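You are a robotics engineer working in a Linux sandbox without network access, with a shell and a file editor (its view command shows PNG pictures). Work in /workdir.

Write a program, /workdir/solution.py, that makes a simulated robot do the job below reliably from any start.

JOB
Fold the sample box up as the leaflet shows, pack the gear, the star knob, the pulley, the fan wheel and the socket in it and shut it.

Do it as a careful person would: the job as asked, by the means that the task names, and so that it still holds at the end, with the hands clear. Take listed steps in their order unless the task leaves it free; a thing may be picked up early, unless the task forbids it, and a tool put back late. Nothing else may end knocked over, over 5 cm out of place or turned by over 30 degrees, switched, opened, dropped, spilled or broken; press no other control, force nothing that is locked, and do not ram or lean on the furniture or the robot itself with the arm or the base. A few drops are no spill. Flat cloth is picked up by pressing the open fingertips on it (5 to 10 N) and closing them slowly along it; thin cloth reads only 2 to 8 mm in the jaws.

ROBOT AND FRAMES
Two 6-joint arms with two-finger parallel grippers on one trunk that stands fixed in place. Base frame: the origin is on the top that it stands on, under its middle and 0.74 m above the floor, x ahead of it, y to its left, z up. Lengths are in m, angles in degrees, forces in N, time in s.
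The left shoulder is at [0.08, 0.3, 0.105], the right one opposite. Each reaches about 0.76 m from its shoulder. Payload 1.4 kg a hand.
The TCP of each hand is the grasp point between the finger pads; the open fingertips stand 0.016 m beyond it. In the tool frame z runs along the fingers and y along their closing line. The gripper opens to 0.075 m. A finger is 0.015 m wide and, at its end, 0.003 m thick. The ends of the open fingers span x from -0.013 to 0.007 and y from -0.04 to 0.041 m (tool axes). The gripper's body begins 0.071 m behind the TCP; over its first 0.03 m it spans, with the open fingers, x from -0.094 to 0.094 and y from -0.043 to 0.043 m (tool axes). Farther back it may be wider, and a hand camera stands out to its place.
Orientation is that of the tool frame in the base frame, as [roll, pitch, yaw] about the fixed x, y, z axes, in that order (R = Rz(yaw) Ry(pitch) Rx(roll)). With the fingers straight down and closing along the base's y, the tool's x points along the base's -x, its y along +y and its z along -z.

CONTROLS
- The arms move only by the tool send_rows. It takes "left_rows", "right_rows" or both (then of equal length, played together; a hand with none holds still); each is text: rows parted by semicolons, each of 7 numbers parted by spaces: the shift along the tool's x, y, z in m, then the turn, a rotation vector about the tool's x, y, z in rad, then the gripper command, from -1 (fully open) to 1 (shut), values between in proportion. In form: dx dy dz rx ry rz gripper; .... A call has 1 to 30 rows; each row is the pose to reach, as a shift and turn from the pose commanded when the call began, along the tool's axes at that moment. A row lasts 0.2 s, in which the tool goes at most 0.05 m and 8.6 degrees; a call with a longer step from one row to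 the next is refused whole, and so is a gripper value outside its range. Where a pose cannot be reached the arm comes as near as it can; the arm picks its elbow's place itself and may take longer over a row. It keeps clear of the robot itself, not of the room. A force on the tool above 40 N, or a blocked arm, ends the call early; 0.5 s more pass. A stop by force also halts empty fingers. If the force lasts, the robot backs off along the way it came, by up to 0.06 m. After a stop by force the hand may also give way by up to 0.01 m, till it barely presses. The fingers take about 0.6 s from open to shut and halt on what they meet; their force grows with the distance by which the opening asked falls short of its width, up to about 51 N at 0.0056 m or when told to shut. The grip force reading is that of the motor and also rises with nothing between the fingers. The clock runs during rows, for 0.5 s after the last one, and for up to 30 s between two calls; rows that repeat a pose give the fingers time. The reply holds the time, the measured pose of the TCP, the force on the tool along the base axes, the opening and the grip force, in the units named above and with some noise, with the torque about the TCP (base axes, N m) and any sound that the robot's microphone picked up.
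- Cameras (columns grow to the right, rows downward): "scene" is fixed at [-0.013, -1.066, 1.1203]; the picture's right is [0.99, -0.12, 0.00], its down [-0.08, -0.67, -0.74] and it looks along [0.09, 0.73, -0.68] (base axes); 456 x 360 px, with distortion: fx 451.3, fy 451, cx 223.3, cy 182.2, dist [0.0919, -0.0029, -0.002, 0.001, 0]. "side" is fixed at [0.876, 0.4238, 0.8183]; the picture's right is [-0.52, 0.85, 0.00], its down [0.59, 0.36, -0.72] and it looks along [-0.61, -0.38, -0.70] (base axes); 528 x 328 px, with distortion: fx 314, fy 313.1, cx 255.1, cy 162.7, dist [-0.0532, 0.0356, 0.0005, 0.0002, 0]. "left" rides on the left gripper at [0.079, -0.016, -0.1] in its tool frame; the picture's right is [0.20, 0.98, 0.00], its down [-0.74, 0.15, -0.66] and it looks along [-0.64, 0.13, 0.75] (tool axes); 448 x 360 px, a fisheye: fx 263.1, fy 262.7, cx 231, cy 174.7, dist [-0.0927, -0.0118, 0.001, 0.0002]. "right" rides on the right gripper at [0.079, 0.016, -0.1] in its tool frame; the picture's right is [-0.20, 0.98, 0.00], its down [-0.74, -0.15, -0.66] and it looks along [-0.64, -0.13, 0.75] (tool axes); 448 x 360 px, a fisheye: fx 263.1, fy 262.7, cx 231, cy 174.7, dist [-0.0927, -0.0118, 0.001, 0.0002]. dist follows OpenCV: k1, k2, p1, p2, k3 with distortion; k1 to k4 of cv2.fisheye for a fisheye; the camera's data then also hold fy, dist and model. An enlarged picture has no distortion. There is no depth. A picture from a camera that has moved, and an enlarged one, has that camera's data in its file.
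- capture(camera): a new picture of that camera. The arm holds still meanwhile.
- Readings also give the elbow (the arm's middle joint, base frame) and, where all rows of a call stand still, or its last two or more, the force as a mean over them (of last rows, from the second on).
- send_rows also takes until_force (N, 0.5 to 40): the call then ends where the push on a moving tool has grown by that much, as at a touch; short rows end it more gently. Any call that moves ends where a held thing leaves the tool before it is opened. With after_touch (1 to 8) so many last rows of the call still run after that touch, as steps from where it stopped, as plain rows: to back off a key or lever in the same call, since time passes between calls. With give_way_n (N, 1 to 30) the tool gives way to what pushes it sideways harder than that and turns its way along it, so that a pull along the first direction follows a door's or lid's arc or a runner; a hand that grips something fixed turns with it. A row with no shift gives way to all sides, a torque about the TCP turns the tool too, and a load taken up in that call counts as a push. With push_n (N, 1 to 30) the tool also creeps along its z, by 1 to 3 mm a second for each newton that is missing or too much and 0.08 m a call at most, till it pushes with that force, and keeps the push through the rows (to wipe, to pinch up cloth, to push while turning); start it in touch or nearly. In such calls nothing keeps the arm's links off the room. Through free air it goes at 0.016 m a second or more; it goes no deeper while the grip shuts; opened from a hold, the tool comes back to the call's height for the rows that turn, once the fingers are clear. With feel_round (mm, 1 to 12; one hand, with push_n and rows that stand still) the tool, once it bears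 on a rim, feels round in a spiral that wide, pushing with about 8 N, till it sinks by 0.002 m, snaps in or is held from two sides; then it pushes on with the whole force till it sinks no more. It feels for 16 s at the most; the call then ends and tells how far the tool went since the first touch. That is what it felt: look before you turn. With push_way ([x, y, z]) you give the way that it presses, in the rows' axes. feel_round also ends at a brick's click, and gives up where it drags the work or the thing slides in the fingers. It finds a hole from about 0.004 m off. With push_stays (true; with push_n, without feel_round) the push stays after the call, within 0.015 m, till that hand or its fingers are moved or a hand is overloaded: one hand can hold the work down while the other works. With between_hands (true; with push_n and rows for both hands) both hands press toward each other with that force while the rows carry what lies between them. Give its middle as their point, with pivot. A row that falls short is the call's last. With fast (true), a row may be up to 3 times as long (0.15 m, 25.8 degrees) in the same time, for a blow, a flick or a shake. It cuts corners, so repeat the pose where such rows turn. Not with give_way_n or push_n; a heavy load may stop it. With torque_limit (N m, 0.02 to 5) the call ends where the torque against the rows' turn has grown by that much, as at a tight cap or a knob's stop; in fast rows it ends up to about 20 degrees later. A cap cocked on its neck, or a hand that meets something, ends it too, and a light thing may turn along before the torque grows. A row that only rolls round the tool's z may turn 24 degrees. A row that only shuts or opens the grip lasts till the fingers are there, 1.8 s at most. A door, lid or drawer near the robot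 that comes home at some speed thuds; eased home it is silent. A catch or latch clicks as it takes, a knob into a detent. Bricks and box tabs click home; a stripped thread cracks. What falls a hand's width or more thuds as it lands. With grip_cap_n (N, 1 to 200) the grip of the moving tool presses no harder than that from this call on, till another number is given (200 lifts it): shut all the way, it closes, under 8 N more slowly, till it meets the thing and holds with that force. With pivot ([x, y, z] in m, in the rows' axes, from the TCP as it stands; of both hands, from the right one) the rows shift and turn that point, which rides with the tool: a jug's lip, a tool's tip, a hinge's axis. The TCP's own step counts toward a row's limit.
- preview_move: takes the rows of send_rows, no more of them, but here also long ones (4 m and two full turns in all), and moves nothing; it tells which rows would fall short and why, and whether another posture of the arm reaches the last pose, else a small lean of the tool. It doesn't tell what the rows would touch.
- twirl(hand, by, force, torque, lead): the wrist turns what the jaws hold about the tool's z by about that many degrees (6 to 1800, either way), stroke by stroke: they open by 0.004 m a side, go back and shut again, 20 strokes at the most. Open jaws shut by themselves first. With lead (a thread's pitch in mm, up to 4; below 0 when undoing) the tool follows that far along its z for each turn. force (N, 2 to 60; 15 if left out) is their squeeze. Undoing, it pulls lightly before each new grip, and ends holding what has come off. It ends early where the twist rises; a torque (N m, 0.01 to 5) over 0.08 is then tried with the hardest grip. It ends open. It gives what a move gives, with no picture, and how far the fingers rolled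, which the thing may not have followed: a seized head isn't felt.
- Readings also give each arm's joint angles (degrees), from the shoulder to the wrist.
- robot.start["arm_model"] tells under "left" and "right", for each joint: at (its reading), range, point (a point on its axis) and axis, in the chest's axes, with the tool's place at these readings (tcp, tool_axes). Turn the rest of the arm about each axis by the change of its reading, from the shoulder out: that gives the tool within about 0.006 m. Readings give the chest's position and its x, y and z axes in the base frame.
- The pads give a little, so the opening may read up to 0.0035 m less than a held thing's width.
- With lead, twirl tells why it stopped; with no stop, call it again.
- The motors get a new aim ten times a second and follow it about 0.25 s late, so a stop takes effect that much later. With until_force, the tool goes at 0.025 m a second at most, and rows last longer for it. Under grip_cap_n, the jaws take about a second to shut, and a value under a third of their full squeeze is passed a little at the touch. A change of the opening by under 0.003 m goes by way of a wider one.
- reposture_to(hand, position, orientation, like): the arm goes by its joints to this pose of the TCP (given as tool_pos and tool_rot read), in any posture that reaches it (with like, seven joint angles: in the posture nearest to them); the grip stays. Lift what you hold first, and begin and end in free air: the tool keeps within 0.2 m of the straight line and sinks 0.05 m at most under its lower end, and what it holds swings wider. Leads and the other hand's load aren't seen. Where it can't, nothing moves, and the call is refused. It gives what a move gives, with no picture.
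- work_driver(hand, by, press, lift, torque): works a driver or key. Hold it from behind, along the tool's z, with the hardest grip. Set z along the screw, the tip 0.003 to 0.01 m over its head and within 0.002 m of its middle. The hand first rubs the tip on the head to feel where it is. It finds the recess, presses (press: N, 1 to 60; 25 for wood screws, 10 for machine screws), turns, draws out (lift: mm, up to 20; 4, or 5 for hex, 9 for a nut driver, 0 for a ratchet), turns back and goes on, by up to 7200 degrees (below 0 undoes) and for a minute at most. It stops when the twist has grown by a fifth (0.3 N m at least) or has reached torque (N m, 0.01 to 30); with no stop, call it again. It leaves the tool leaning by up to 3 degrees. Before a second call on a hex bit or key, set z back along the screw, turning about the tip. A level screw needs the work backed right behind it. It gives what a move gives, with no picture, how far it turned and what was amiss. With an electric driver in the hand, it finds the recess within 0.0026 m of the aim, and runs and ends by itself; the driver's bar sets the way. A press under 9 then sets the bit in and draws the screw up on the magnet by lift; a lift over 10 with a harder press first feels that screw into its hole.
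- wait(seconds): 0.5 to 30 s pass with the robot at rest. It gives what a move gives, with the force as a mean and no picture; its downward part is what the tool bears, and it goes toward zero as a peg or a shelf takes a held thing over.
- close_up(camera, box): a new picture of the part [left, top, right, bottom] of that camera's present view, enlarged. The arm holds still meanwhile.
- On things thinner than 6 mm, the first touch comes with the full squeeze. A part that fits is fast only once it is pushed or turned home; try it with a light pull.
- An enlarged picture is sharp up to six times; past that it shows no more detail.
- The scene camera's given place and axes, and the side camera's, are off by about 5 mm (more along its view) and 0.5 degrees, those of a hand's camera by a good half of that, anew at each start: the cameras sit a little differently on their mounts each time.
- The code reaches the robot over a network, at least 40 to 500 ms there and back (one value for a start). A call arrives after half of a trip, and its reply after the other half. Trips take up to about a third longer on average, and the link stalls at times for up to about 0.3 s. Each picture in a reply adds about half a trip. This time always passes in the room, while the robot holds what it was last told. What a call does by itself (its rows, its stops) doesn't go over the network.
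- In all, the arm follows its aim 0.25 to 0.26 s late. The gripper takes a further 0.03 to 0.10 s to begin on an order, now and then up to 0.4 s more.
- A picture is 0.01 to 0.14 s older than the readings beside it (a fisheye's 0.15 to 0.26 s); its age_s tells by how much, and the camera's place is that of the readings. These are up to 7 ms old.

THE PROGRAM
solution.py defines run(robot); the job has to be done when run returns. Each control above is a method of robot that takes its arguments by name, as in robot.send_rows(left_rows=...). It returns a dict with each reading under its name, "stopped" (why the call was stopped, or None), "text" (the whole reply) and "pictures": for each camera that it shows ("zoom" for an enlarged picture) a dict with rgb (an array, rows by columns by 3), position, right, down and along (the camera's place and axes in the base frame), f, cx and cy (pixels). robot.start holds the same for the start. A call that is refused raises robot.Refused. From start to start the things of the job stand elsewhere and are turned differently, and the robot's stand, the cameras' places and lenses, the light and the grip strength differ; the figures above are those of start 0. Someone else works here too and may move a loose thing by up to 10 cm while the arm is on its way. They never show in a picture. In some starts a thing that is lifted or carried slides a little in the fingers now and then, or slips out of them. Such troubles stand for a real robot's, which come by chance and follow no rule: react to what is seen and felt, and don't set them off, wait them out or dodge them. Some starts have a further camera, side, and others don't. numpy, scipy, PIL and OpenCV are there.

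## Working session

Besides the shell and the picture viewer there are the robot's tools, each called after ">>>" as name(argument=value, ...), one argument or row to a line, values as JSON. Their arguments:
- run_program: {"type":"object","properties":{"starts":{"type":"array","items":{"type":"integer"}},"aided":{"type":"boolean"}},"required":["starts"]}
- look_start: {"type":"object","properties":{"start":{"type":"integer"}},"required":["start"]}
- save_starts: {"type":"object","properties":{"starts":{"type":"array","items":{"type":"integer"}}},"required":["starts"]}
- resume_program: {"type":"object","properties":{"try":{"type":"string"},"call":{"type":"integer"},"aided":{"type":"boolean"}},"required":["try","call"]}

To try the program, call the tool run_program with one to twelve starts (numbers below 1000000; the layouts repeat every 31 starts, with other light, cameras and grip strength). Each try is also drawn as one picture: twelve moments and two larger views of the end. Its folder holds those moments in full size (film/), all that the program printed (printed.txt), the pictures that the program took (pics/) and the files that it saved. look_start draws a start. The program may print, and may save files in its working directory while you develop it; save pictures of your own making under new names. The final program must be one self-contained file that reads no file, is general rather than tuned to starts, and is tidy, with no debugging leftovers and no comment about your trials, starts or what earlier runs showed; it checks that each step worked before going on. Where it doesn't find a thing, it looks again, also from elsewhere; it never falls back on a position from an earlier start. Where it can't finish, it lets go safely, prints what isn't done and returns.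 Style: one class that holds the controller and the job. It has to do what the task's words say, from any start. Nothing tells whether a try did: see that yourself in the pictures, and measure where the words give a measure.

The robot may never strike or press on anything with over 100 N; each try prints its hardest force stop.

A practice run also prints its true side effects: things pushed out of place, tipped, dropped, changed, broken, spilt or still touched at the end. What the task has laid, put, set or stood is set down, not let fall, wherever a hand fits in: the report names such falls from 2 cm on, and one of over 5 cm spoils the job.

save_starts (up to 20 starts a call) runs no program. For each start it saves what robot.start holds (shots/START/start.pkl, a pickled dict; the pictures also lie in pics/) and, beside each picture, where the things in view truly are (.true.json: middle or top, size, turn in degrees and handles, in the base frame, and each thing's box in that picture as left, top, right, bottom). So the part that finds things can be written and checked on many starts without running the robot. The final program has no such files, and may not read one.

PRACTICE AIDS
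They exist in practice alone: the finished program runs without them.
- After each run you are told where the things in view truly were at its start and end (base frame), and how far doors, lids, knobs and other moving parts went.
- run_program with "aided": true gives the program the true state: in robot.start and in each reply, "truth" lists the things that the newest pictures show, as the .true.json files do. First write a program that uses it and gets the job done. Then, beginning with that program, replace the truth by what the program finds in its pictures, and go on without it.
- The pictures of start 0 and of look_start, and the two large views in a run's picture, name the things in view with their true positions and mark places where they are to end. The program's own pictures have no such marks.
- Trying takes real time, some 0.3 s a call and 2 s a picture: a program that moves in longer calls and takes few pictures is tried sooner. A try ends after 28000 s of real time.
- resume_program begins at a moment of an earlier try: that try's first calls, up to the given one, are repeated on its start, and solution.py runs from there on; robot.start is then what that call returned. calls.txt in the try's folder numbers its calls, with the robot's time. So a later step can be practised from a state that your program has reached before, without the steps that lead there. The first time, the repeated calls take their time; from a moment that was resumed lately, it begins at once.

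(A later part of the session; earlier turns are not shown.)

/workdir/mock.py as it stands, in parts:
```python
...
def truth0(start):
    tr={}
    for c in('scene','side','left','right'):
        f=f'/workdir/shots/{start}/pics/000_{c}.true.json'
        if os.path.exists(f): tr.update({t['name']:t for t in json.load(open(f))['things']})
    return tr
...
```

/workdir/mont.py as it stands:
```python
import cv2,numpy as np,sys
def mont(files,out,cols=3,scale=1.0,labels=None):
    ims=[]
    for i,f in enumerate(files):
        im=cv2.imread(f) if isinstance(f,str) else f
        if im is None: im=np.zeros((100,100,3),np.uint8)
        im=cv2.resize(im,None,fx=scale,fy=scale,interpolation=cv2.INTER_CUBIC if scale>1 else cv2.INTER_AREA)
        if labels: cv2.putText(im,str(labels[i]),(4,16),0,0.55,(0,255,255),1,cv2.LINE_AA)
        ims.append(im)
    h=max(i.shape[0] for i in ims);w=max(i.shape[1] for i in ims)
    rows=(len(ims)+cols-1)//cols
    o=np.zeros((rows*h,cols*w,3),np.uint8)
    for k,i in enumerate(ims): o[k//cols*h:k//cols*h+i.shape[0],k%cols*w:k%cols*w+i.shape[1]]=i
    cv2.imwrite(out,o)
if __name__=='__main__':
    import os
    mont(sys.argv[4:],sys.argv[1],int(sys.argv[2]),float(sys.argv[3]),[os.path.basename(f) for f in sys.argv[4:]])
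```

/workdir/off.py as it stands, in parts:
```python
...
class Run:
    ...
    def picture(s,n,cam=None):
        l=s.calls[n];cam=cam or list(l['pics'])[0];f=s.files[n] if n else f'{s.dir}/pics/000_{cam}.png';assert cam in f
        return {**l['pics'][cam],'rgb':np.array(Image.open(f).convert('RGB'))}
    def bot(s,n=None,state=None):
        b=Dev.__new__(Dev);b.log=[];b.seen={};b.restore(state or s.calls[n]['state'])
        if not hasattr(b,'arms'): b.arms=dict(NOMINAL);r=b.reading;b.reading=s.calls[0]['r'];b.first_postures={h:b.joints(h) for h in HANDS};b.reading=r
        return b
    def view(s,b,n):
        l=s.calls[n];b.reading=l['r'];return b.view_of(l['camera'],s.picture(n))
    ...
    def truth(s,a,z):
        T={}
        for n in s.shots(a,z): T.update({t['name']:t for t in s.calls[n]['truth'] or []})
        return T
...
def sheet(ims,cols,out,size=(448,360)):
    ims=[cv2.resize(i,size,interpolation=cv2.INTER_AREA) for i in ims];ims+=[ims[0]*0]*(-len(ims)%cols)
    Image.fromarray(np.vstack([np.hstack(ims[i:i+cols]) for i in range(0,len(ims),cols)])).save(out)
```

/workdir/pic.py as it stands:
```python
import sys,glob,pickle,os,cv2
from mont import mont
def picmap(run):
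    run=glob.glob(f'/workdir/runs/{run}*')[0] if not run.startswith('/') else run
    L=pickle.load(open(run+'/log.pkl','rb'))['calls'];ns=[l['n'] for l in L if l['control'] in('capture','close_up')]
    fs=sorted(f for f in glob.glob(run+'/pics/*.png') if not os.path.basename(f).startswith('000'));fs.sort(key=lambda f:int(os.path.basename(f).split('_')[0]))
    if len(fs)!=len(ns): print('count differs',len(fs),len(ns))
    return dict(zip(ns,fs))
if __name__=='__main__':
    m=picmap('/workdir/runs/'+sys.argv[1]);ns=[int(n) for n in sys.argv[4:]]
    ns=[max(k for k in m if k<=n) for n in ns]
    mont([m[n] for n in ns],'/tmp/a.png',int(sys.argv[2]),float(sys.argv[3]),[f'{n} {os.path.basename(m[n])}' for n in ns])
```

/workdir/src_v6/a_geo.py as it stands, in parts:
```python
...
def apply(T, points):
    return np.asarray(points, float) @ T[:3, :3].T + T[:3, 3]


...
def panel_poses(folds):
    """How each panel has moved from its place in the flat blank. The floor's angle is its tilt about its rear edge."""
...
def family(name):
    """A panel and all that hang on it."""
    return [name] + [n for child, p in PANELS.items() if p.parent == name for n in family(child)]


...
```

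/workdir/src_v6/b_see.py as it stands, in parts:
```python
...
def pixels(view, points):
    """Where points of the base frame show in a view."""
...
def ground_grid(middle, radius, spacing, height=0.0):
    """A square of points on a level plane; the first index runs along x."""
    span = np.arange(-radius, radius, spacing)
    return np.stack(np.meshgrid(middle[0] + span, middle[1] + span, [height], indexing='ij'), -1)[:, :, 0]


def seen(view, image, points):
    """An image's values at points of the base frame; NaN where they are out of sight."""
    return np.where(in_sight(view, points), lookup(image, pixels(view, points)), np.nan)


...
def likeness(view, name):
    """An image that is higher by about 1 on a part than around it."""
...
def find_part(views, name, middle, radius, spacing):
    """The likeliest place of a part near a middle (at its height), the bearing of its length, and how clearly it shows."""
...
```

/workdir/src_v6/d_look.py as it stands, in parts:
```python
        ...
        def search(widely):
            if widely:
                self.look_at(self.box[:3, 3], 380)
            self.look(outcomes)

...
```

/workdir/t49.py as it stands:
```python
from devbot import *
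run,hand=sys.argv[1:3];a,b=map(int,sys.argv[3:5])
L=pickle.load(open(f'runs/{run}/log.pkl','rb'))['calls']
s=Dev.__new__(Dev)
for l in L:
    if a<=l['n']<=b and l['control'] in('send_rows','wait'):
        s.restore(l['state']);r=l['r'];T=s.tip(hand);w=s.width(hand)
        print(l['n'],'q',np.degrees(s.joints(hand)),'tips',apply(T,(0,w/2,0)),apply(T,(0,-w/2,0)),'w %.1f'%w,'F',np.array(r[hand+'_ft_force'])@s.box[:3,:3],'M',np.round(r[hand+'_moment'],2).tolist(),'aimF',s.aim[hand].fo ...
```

```bash
cd /workdir; sed -n 1,24p runs/058_start29/dev.txt | cut -c1-170; python3 t49.py 058_start29 right 120 130 | cut -c1-130;  python3 t49.py 058_start29 right 137 146| cut -c1-130; python3 t49.py 058_start29 right 185 192| cut -c1-130; python3 pic.py 058_start29 3 0.9 120 128 145
```

```text
43 calibration 20 [2.9 1.9 1.1 0.9 2.0 3.4 6.4 1.9 1.3 2.6 1.4 1.9 1.6 1.8 0.8 1.5 1.8 2.4 1.9 2.0 2.1 4.4] prior 5.9 3.6 
survey box [-1.4 0.2] -0.1  edge -45 325 at [188 -6.4] 51 ['scene', 'side']
  offsets (array([-0.1, 0.2, 0.2, 2.6, -0.8, 1.8]), array([13.6, 4.1, -2.8])) (array([0.1, 0.9, 0.8, 0.1, 0.3, 0.8]), array([6.2, -1.4, -3.1]))
  board [1.7 -0.3] g [2.2 -0.4] sk [4.2 0.6] p [1.7 -0.7] fw [3.1 -0.1] s [1.5 -0.0] yaw -2
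== MARK 47 survey t=94 cpu=13
  plan rs m1.00: l (-1, 0, 28) 
51 look  | err box [-0.7 0.3] -0.3  share 0.93 cpu 0.1
56 nip 67.4 65.1 12.0 
61 nip 69.0 60.1 6.4 
66 look moved [2.8 -0.6] 0 rs=24 | err box [-0.5 0.1] -0.3  share 0.89 cpu 0.2
  plan rs rfe rbe m0.97: l (-1, 12, 0, 0) | r (180, 30, -95) [-40 -30]
71 look  | err box [-0.1 -0.2] -0.3  share 0.90 cpu 0.2
76 look  | err box [-0.4 -0.1] -0.4  share 0.87 cpu 0.1
  holder r z -2.2 lean 29 F [0.3 -0.5 12.9]
85 over l at [58 0.9 25] lag [0.3 -0.9 -0.7] F [4.2 -0.2 9.8] w 0.2 rbe=-12 rfe=-12 rs=141
90 look rbe=-7 rfe=-7 rs=84 | err box [0.2 -0.6] -0.2  share 0.91 cpu 0.2
== MARK 90 fold the right side t=163 cpu=14
90 station [191 -3.8] 51 does 1 merit 0.67 
  plan ls m0.56: l (1, -25, 28) 
96 look  | err box [0.1 -0.5] -0.2  share 0.88 cpu 0.1
101 nip 62.7 61.0 12.6 
106 nip 64.4 59.3 5.8 
111 look ls=18 | err box [-0.1 -0.2] -0.2  share 0.87 cpu 0.2
  plan ls lfe lbe m0.35: r (1, 12, 18, -22) | l (180, 15, 50) [40 30]
121 q [38 -26 154 44 68 76] tips [-140 -22 4.8] [-140 -22 4.8] w 0.0 F [0.0 -0.5 1.7] M [0.01, 0.03, -0.03] aimF [3.5 4.3 -0.5] 
122 q [41 -15.7 140 53 71 78] tips [-118 -24 30] [-118 -24 30] w 0.0 F [-16.2 -1.2 -3.0] M [-0.12, -0.01, 0.01] aimF [6.0 7.4 -0.8
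123 q [41 -15.5 140 53 71 78] tips [-117 -25 30] [-117 -25 30] w 0.0 F [-11.8 1.0 -0.9] M [-0.32, 0.14, 0.0] aimF [6.4 7.8 -6.0] 
124 q [41 -11.3 138 54 71 77] tips [-116 -25 26] [-116 -25 26] w 0.0 F [-17.6 -4.1 8.1] M [-0.42, 0.13, 0.01] aimF [8.5 10.4 -8.1]
125 q [41 -11.6 138 54 72 78] tips [-114 -25 26] [-114 -25 26] w 0.0 F [-15.9 -5.6 11.2] M [-0.39, 0.19, 0.0] aimF [5.6 6.8 -13.6]
126 q [42 -6.8 138 52 74 78] tips [-114 -30 9.4] [-114 -30 9.4] w 0.0 F [-14.8 -1.6 5.7] M [-0.36, 0.17, -0.01] aimF [7.0 8.5 -16.
127 q [42 -7.0 138 51 75 78] tips [-112 -32 7.3] [-112 -32 7.3] w 0.0 F [-15.6 -1.9 5.2] M [-0.22, 0.33, 0.04] aimF [7.0 8.5 -16.9
129 q [42 -7.0 138 51 75 78] tips [-109 -34 6.8] [-109 -34 6.8] w 0.0 F [-14.2 -2.7 4.0] M [-0.27, 0.25, 0.09] aimF [0.0 0.0 0.0] 
130 q [39 -25 138 59 69 77] tips [-118 -22 69] [-118 -22 69] w 0.0 F [0.6 0.8 -1.8] M [-0.04, -0.04, -0.02] aimF [0.0 0.0 0.0] 
138 q [36 -16.5 148 43 68 68] tips [-141 -21 6.1] [-141 -21 6.1] w 0.0 F [0.6 -0.9 2.2] M [-0.03, 0.02, 0.05] aimF [3.1 4.6 -0.5] 
139 q [40 -7.8 134 53 71 71] tips [-115 -24 30] [-115 -24 30] w 0.0 F [-13.2 0.5 -3.4] M [-0.05, 0.06, -0.06] aimF [5.3 7.9 -0.8] 
140 q [40 -7.8 134 53 71 72] tips [-113 -24 31] [-113 -24 31] w 0.0 F [-12.3 -2.7 -1.9] M [-0.19, 0.09, -0.09] aimF [5.6 8.3 -6.0]
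141 q [41 -4.4 132 55 72 72] tips [-116 -24 27] [-116 -24 27] w 0.0 F [-18.0 -8.6 14.5] M [-0.17, -0.14, -0.09] aimF [7.5 11.2 -8.
142 q [41 -4.0 131 56 72 72] tips [-115 -24 27] [-115 -24 27] w 0.0 F [-15.4 -6.7 13.7] M [-0.32, -0.05, -0.1] aimF [4.9 7.3 -13.6
143 q [41 -0.4 131 56 74 72] tips [-125 -25 13.7] [-125 -25 13.7] w 0.0 F [-17.7 -4.2 9.9] M [-0.3, 0.2, -0.1] aimF [6.1 9.1 -16.9
144 q [42 0.1 131 56 75 72] tips [-123 -26 11.3] [-123 -26 11.3] w 0.0 F [-21 -1.8 6.3] M [-0.32, 0.19, -0.1] aimF [6.1 9.1 -16.9]
146 q [42 0.2 131 55 75 72] tips [-120 -28 10.6] [-120 -28 10.6] w 0.0 F [-18.1 -1.6 6.6] M [-0.29, 0.2, -0.13] aimF [0.0 0.0 0.0]
186 q [29 -22 152 37 61 58] tips [-133 -22 14.8] [-133 -22 14.8] w 0.0 F [-0.4 -0.1 1.1] M [0.01, 0.06, -0.01] aimF [2.9 4.7 -0.5]
187 q [35 -14.8 142 40 64 65] tips [-99 -22 34] [-99 -22 34] w 0.0 F [-11.0 -2.8 5.4] M [-0.18, -0.08, -0.14] aimF [4.9 8.1 -0.8] 
188 q [36 -14.6 142 39 64 66] tips [-95 -22 36] [-95 -22 36] w 0.0 F [-10.6 -3.3 1.0] M [-0.05, 0.11, -0.1] aimF [5.2 8.6 -6.0] 
189 q [37 -10.6 140 34 64 68] tips [-73 -25 30] [-73 -25 30] w 0.0 F [-5.5 0.3 0.3] M [-0.18, 0.09, 0.04] aimF [3.9 6.5 -11.7] 
190 q [38 -6.6 140 31 65 69] tips [-62 -25 21] [-62 -25 21] w 0.0 F [-5.8 -0.5 8.4] M [-0.13, 0.02, -0.01] aimF [3.9 6.5 -11.7] 
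192 q [38 -6.5 140 30 65 69] tips [-61 -25 20] [-61 -25 20] w 0.0 F [-5.0 -1.0 7.5] M [-0.12, 0.01, 0.0] aimF [0.0 0.0 0.0] 
```

View /tmp/a.png

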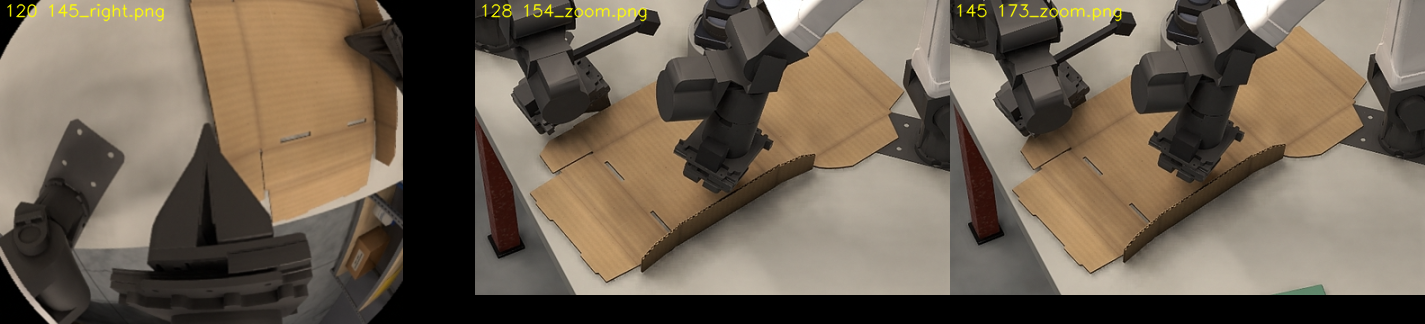

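```bash
cd /workdir; cat > t62.py <<'E'
from off import *
import re
for d in sorted(glob.glob('runs/05[4568]_*')):
    L=open(d+'/dev.txt').read().split('\n');R=Run(d[5:]);out=[]
    for i,l in enumerate(L):
        m=re.match(r'  plan (ls|rs) (lfe|rfe)',l)
        if not m: continue
        ov=[x for x in L[i:i+8] if ' over ' in x or 'stopped' in x]
        if not ov or 'stopped' in ov[0]: continue
        n=int(ov[0].split()[0]);lag=re.search(r'lag \[(\S+)',ov[0])[1]
        k=int([x for x in L[i:i+8] if ' look' in x][0].split()[0]);b=R.bot(k+1)
        name='left side' if m[1]=='ls' else 'right side';g=[]
        for a in (5,20,45,90):
            P=panel_poses({**b.folds,name:a});p=np.vstack([apply(b.box@P[x],DOTS[x]) for x in family(name)])
            g.append((np.hypot(p[:,0],p[:,1]).min(),min(np.hypot(*(p-f)[:,:2].T).min() for f in FOOT.values())))
        g=np.array(g)
        if g[:,0].min()<85 or g[:,1].min()<90 or abs(float(lag))>6: print(d[5:],m[1],'lag',lag,'post',g[:,0],'foot',g[:,1].min().round())
E
python3 t62.py
```

```text
054_start102 ls lag 2.6 post [55 58 67 93] foot 212.0
054_start108 ls lag 7.4 post [88 91 101 132] foot 192.0
054_start113 ls lag 2.1 post [75 76 83 104] foot 241.0
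054_start12 ls lag 0.4 post [48 49 55 75] foot 212.0
054_start120 ls lag -0.1 post [42 43 49 68] foot 207.0
054_start3 ls lag 0.2 post [50 50 54 70] foot 244.0
054_start94 ls lag 0.9 post [82 82 82 84] foot 236.0
055_start120 ls lag 2.4 post [46 47 53 73] foot 212.0
055_start3 ls lag 0.1 post [50 51 55 70] foot 245.0
055_start9 ls lag 2.9 post [54 56 65 90] foot 212.0
055_start94 ls lag -0.9 post [81 81 81 83] foot 238.0
056_start108 ls lag 7.8 post [91 93 104 135] foot 192.0
056_start13 ls lag -1.0 post [82 84 94 125] foot 208.0
056_start16 ls lag 1.5 post [69 69 70 76] foot 229.0
056_start30 ls lag 1.0 post [308 308 307 305] foot 89.0
058_start13 ls lag 0.3 post [73 76 86 117] foot 212.0
058_start20 ls lag 0.9 post [76 78 85 106] foot 236.0
058_start23 rs lag -2.0 post [244 244 243 241] foot 67.0
058_start23 ls lag 2.4 post [41 42 48 69] foot 248.0
058_start24 ls lag 4.8 post [79 79 79 79] foot 220.0
058_start27 ls lag -13.3 post [37 39 44 64] foot 201.0
058_start27 ls lag 0.7 post [40 41 45 63] foot 204.0
058_start29 ls lag 53 post [25 25 26 40] foot 181.0
058_start29 ls lag 64 post [35 35 36 49] foot 204.0
058_start29 ls lag 3.0 post [42 43 42 49] foot 207.0
058_start30 ls lag 1.3 post [306 305 305 303] foot 89.0
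```

```bash
cd /workdir; cat > t63.py <<'E'
from off import *
import re
from collections import defaultdict
S=defaultdict(list)
for d in sorted(glob.glob('runs/05[68]_*')):
    L=open(d+'/dev.txt').read().split('\n');R=Run(d[5:])
    for l in L:
        m=re.match(r'(\d+) spot (.*?) (True|False) .*z \[(\S+),',l)
        if not m: continue
        n=int(m[1]);name=m[2];t=R.truth(n-1,n).get(name)
        if not t: continue
        b=R.bot(n);v=R.view(b,n);p=np.r_[np.array(t['centre'][:2])*1e3,float(m[4])*1e3]
        part,c=find_part([v],name,p,30,1.5);S[name,m[4]].append(c)
        if name=='gear' and m[4]=='0.008':
            im=likeness(v,name);g=ground_grid(p,200,5).reshape(-1,3);x=seen(v,im,g);col=seen(v,np.ptp(v.colour,axis=-1),g)
            tab=x[(col<.15)&(np.linalg.norm(g-p,axis=1)>60)&(g@b.outward<b.edge)]
            S['gear-table',''].append(seen(v,im,ground_grid(p,10,2,24)).mean()-np.median(tab) if len(tab) else np.nan)
for k,v in sorted(S.items()): print(k,len(v),np.round(np.nanpercentile(v,[0,10,50,90,100]),2).tolist())
E
python3 t63.py; grep -h -B3 -A12 "has been moved" runs/05[4568]*/dev.txt | cut -c1-150 | head -70
```

```text
('fan wheel', '0.003') 16 [0.83, 0.83, 0.87, 0.89, 0.91]
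('fan wheel', '0.008') 16 [0.86, 0.87, 0.9, 0.93, 0.94]
('gear', '0.003') 30 [0.0, 0.0, 0.37, 0.67, 0.88]
('gear', '0.008') 17 [0.6, 0.63, 0.74, 0.87, 0.93]
('gear-table', '') 17 [-0.41, -0.32, -0.17, 0.09, 0.15]
('pulley', '0.003') 17 [0.19, 0.67, 1.0, 1.0, 1.0]
('pulley', '0.008') 16 [0.93, 0.96, 0.99, 1.0, 1.0]
('socket', '0.003') 16 [0.51, 0.54, 0.58, 0.72, 0.85]
('socket', '0.008') 17 [0.77, 0.77, 0.82, 0.95, 0.95]
('star knob', '0.003') 16 [0.41, 0.45, 0.57, 0.9, 0.92]
('star knob', '0.008') 16 [0.61, 0.74, 0.8, 0.9, 0.93]
595 spot fan wheel False fw [-3.8 127] in box [176 420] z [0.008, 0.026] tilt 0
597 spot fan wheel True fw [0.6 1.3] in box [176 420] z [0.008, 0.026] tilt 0
599 look moved [-2.5 1.1] 0  | err box [2.5 -1.1] -0.0  share 0.88 cpu 0.1
pack the fan wheel: the fan wheel has been moved
600 station [312 -26] -0 merit 1.00 
  plan  m1.01: l (np.float64(160.0810264688236), 24) 
603 look moved [-2.5 1.1] 0  | err box [2.5 -1.1] -0.0  share 0.88 cpu 0.1
604 spot fan wheel True fw [-1.4 2.3] in box [176 420] z [0.008, 0.026] tilt 0
607 picked l at [178 423 13.2] lag [-3.2 -0.6 -0.3] F [-2.3 0.2 0.7] w 38.9 moved [-2.5 1.1] 0 
611 put l at [46 -29 8.1] lag [-0.2 0.2 0.4] F [-0.5 -0.0 1.5] w 38.9 moved [-2.3 1.0] -0 
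614 spot fan wheel True fw [-1.1 -2.5] in box [45 -27] z [0.003, 0.021] tilt 0
617 look moved [-2.3 1.0] -0  | err box [2.0 -2.3] 0.1  share 0.85 cpu 0.1
== MARK 617 pack the fan wheel t=917 cpu=56
  plan  m1.22: l (np.float64(-156.03265669927686), 12) 
620 look moved [-2.2 2.5] 0  | err box [2.6 -1.1] -0.0  share 0.88 cpu 0.1
621 spot socket True s [-0.8 0.6] yaw 1 in box [74 467] z [0.008, 0.026] tilt 0
--
570 spot gear False g [15.9 490] in box [-47 30] z [0.003, 0.021] tilt 0
572 spot gear True g [-30 595] in box [-47 30] z [0.003, 0.021] tilt 0
574 look  | err box [-0.5 0.7] 0.4 lf-15 bw-3 rbe-3 share 0.75 cpu 0.1
Trying again to pack the gear: the gear has been moved.
575 station [283 -22] 0 does 5 merit 1.00 
  plan  m1.32: l (np.float64(176.14860292852114), 12) 
578 look  | err box [-0.2 0.5] 0.1 lf-14 wt-4 share 0.75 cpu 0.1
579 spot gear False g [-30 595] in box [-47 30] z [0.003, 0.021] tilt 0
581 spot gear True g [-91 653] in box [-47 30] z [0.003, 0.021] tilt 0
583 look  | err box [-0.2 0.5] 0.1 lf-13 wt-4 share 0.75 cpu 0.1
Trying again to pack the gear: the gear has been moved.
584 station [283 -22] 0 does 5 merit 1.00 
  plan  m1.32: l (np.float64(517.6137864833822), 0) 
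587 look  | err box [-0.2 0.5] 0.1 wt-4 share 0.75 cpu 0.1
588 spot gear False g [-91 653] in box [-47 30] z [0.003, 0.021] tilt 0
590 spot gear True g [-105 741] in box [-47 30] z [0.003, 0.021] tilt 0
592 look  | err box [-0.2 0.5] 0.1 lf-7 wt-4 share 0.78 cpu 0.1
Trying again to pack the gear: the gear has been moved.
593 station [283 -21] 0 does 5 merit 1.00 
  plan  m1.53: l (np.float64(276.70277293310954), 12) 
596 look  | err box [-0.3 0.6] -0.0 wt-4 share 0.87 cpu 0.1
597 spot gear False g [-105 741] in box [-47 29] z [0.003, 0.021] tilt 0
599 spot gear True g [-53 808] in box [-47 29] z [0.003, 0.021] tilt 0
601 look  | err box [-0.3 0.6] -0.0 wt-4 share 0.86 cpu 0.1
Trying again to pack the gear: the gear has been moved.
602 station [283 -21] -0 does 5 merit 1.00 
  plan  m1.01: l (np.float64(278.3184632130435), 24) 
605 look  | err box [-0.3 0.6] -0.0 wt-4 share 0.86 cpu 0.1
606 spot gear True g [-41 795] in box [-47 29] z [0.003, 0.021] tilt 0
608 spot gear True g [-88 705] in box [-47 29] z [0.003, 0.021] tilt 0
610 look  | err box [-0.3 0.6] -0.0 wt-4 share 0.86 cpu 0.1
Trying again to pack the gear: the gear has been moved.
611 station [283 -21] -0 does 5 merit 1.00 
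  plan  m1.58: l (np.float64(176.58270632579186), 0) 
614 look  | err box [-0.3 0.7] -0.0 wt-4 share 0.87 cpu 0.1
615 spot gear False g [-88 705] in box [-47 29] z [0.003, 0.021] tilt 0
617 spot gear True g [-62 739] in box [-47 29] z [0.003, 0.021] tilt 0
619 look  | err box [-0.3 0.7] -0.0 wt-4 share 0.86 cpu 0.1
Trying again to pack the gear: the gear has been moved.
620 station [283 -21] -0 does 5 merit 1.00 
  plan  m1.70: l (np.float64(178.57464786007665), 12) 
623 look  | err box [-0.4 0.7] -0.0 wt-4 share 0.87 cpu 0.1
624 spot gear False g [-62 739] in box [-47 29] z [0.003, 0.021] tilt 0
626 spot gear True g [-55 795] in box [-47 29] z [0.003, 0.021] tilt 0
628 look  | err box [-0.4 0.7] -0.0 wt-4 share 0.87 cpu 0.1
Trying again to pack the gear: the gear has been moved.
TROUBLE could not pack the gear
end n 629 t 1246 real 4985 cpu 99
```

```bash
cd /workdir; grep -n -A22 "picked" runs/058_start23/dev.txt | head -40 | cut -c1-170; python3 - <<'E'
from mont import mont
mont(['/workdir/shots/23/pics/000_scene.png','/workdir/shots/23/pics/000_side.png','/workdir/shots/0/pics/000_scene.png','/workdir/shots/0/pics/000_side.png','/workdir/shots/30/pics/000_scene.png','/workdir/shots/30/pics/000_side.png'],'/tmp/a.png',2,1.2,['']*6)
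E
```

```text
232:560 picked l at [-31 521 12.4] lag [1.7 -0.7 -0.7] F [0.5 -0.4 -0.3] w 38.4 
233-  >> 562 stopped in row 18 (left hand): the held thing left the tool; the commanded pose is now the measured one
234-565 look  | err box [-1.0 0.8] 0.4 bw-3 wt-4 iw+5 rbe-4 share 0.75 cpu 0.1
235-Trying again to pack the gear: the left arm was stopped: stopped in row 18 (left hand): the held thing left the tool; the commanded pose is now the measured one.
236-566 station [282 -21] -0 does 5 merit 1.00 
237-  plan  m1.22: l (np.float64(194.86873163343876), 12) 
238-569 look  | err box [-0.5 0.7] 0.4 lf-15 bw-3 wt-4 share 0.75 cpu 0.1
239-570 spot gear False g [15.9 490] in box [-47 30] z [0.003, 0.021] tilt 0
240-572 spot gear True g [-30 595] in box [-47 30] z [0.003, 0.021] tilt 0
241-574 look  | err box [-0.5 0.7] 0.4 lf-15 bw-3 rbe-3 share 0.75 cpu 0.1
242-Trying again to pack the gear: the gear has been moved.
243-575 station [283 -22] 0 does 5 merit 1.00 
244-  plan  m1.32: l (np.float64(176.14860292852114), 12) 
245-578 look  | err box [-0.2 0.5] 0.1 lf-14 wt-4 share 0.75 cpu 0.1
246-579 spot gear False g [-30 595] in box [-47 30] z [0.003, 0.021] tilt 0
247-581 spot gear True g [-91 653] in box [-47 30] z [0.003, 0.021] tilt 0
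248-583 look  | err box [-0.2 0.5] 0.1 lf-13 wt-4 share 0.75 cpu 0.1
249-Trying again to pack the gear: the gear has been moved.
250-584 station [283 -22] 0 does 5 merit 1.00 
251-  plan  m1.32: l (np.float64(517.6137864833822), 0) 
252-587 look  | err box [-0.2 0.5] 0.1 wt-4 share 0.75 cpu 0.1
253-588 spot gear False g [-91 653] in box [-47 30] z [0.003, 0.021] tilt 0
254-590 spot gear True g [-105 741] in box [-47 30] z [0.003, 0.021] tilt 0
```

View /tmp/a.png

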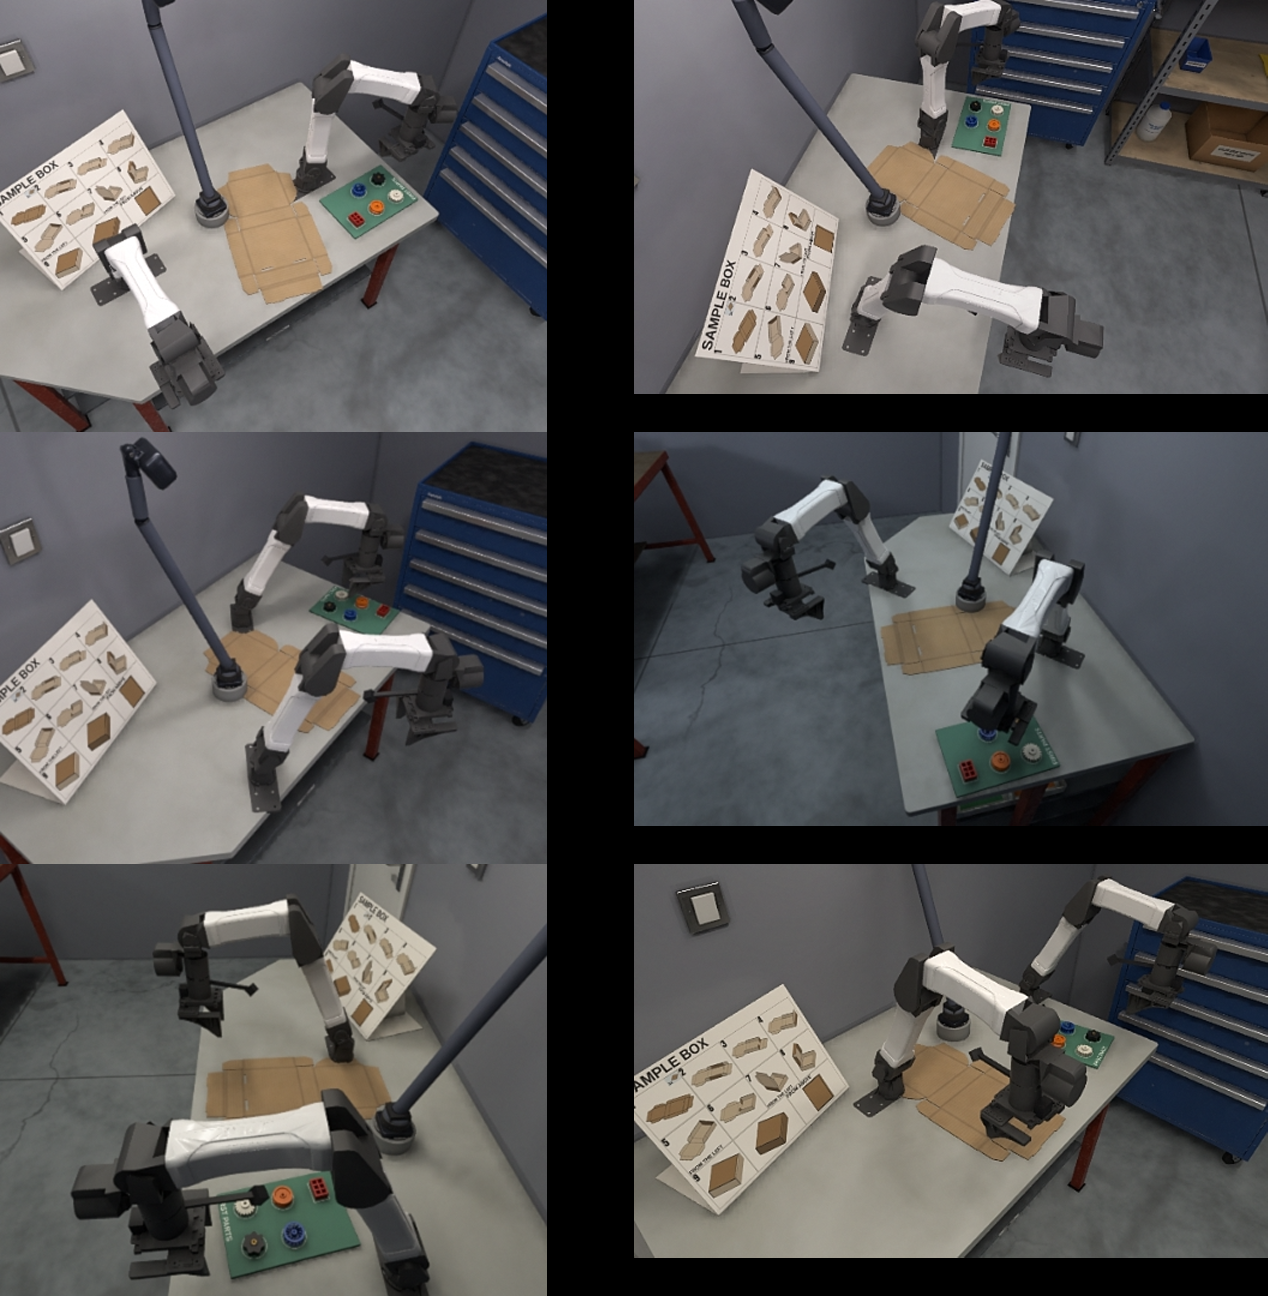

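```bash
cd /workdir; cat > t64.py <<'E'
from off import *
import re
ims=[]
for d in sorted(glob.glob('runs/058_*'))[:9]:
    L=open(d+'/dev.txt').read().split('\n');R=Run(d[5:])
    for l in L:
        m=re.match(r'(\d+) spot gear True .*z \[(\S+),',l)
        if not m: continue
        n=int(m[1]);t=R.truth(n-1,n).get('gear')
        if not t or len(ims)>15: continue
        b=R.bot(n);v=R.view(b,n);p=np.r_[np.array(t['centre'][:2])*1e3,float(m[2])*1e3]
        u,w=pixels(v,p+16*Z).astype(int)
        if 60<u<390 and 60<w<300: ims.append(v.picture['rgb'][w-60:w+60,u-60:u+60]);print(d,n,m[2],'%.2f'%find_part([v],'gear',p,30,1.5)[1])
sheet(ims,6,'/tmp/a.png',(240,240))
from mock import truth0
for s in (0,3,7,13,23,30):
    t=truth0(s);print(s,[(k,np.round(v['centre'],2).tolist(),v.get('size'),v.get('yaw')) for k,v in t.items() if 'box' not in k and k not in SPOTS])
E
python3 t64.py
```

```text
runs/058_start20 459 0.008 0.84
runs/058_start20 470 0.003 0.55
runs/058_start21 490 0.008 0.64
runs/058_start21 501 0.003 0.43
runs/058_start22 482 0.008 0.83
runs/058_start22 492 0.003 0.46
runs/058_start23 557 0.008 0.65
runs/058_start24 489 0.008 0.62
runs/058_start24 500 0.003 0.66
runs/058_start25 487 0.008 0.93
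runs/058_start25 497 0.003 0.54
runs/058_start27 531 0.008 0.76
runs/058_start27 542 0.003 0.62
0 [('sample board', [0.44, 0.3, 0.0], [0.17, 0.25, 0.008], -132.0)]
3 [('sample board', [0.56, 0.27, 0.0], [0.17, 0.25, 0.008], 138.0)]
7 [('sample board', [0.47, 0.21, 0.0], [0.17, 0.25, 0.008], -140.0)]
13 [('sample board', [0.52, 0.3, 0.0], [0.17, 0.25, 0.008], -117.0)]
23 [('sample board', [0.22, 0.42, 0.0], [0.17, 0.25, 0.008], -179.0)]
30 [('sample board', [0.26, 0.19, 0.0], [0.17, 0.25, 0.008], 101.0)]
```

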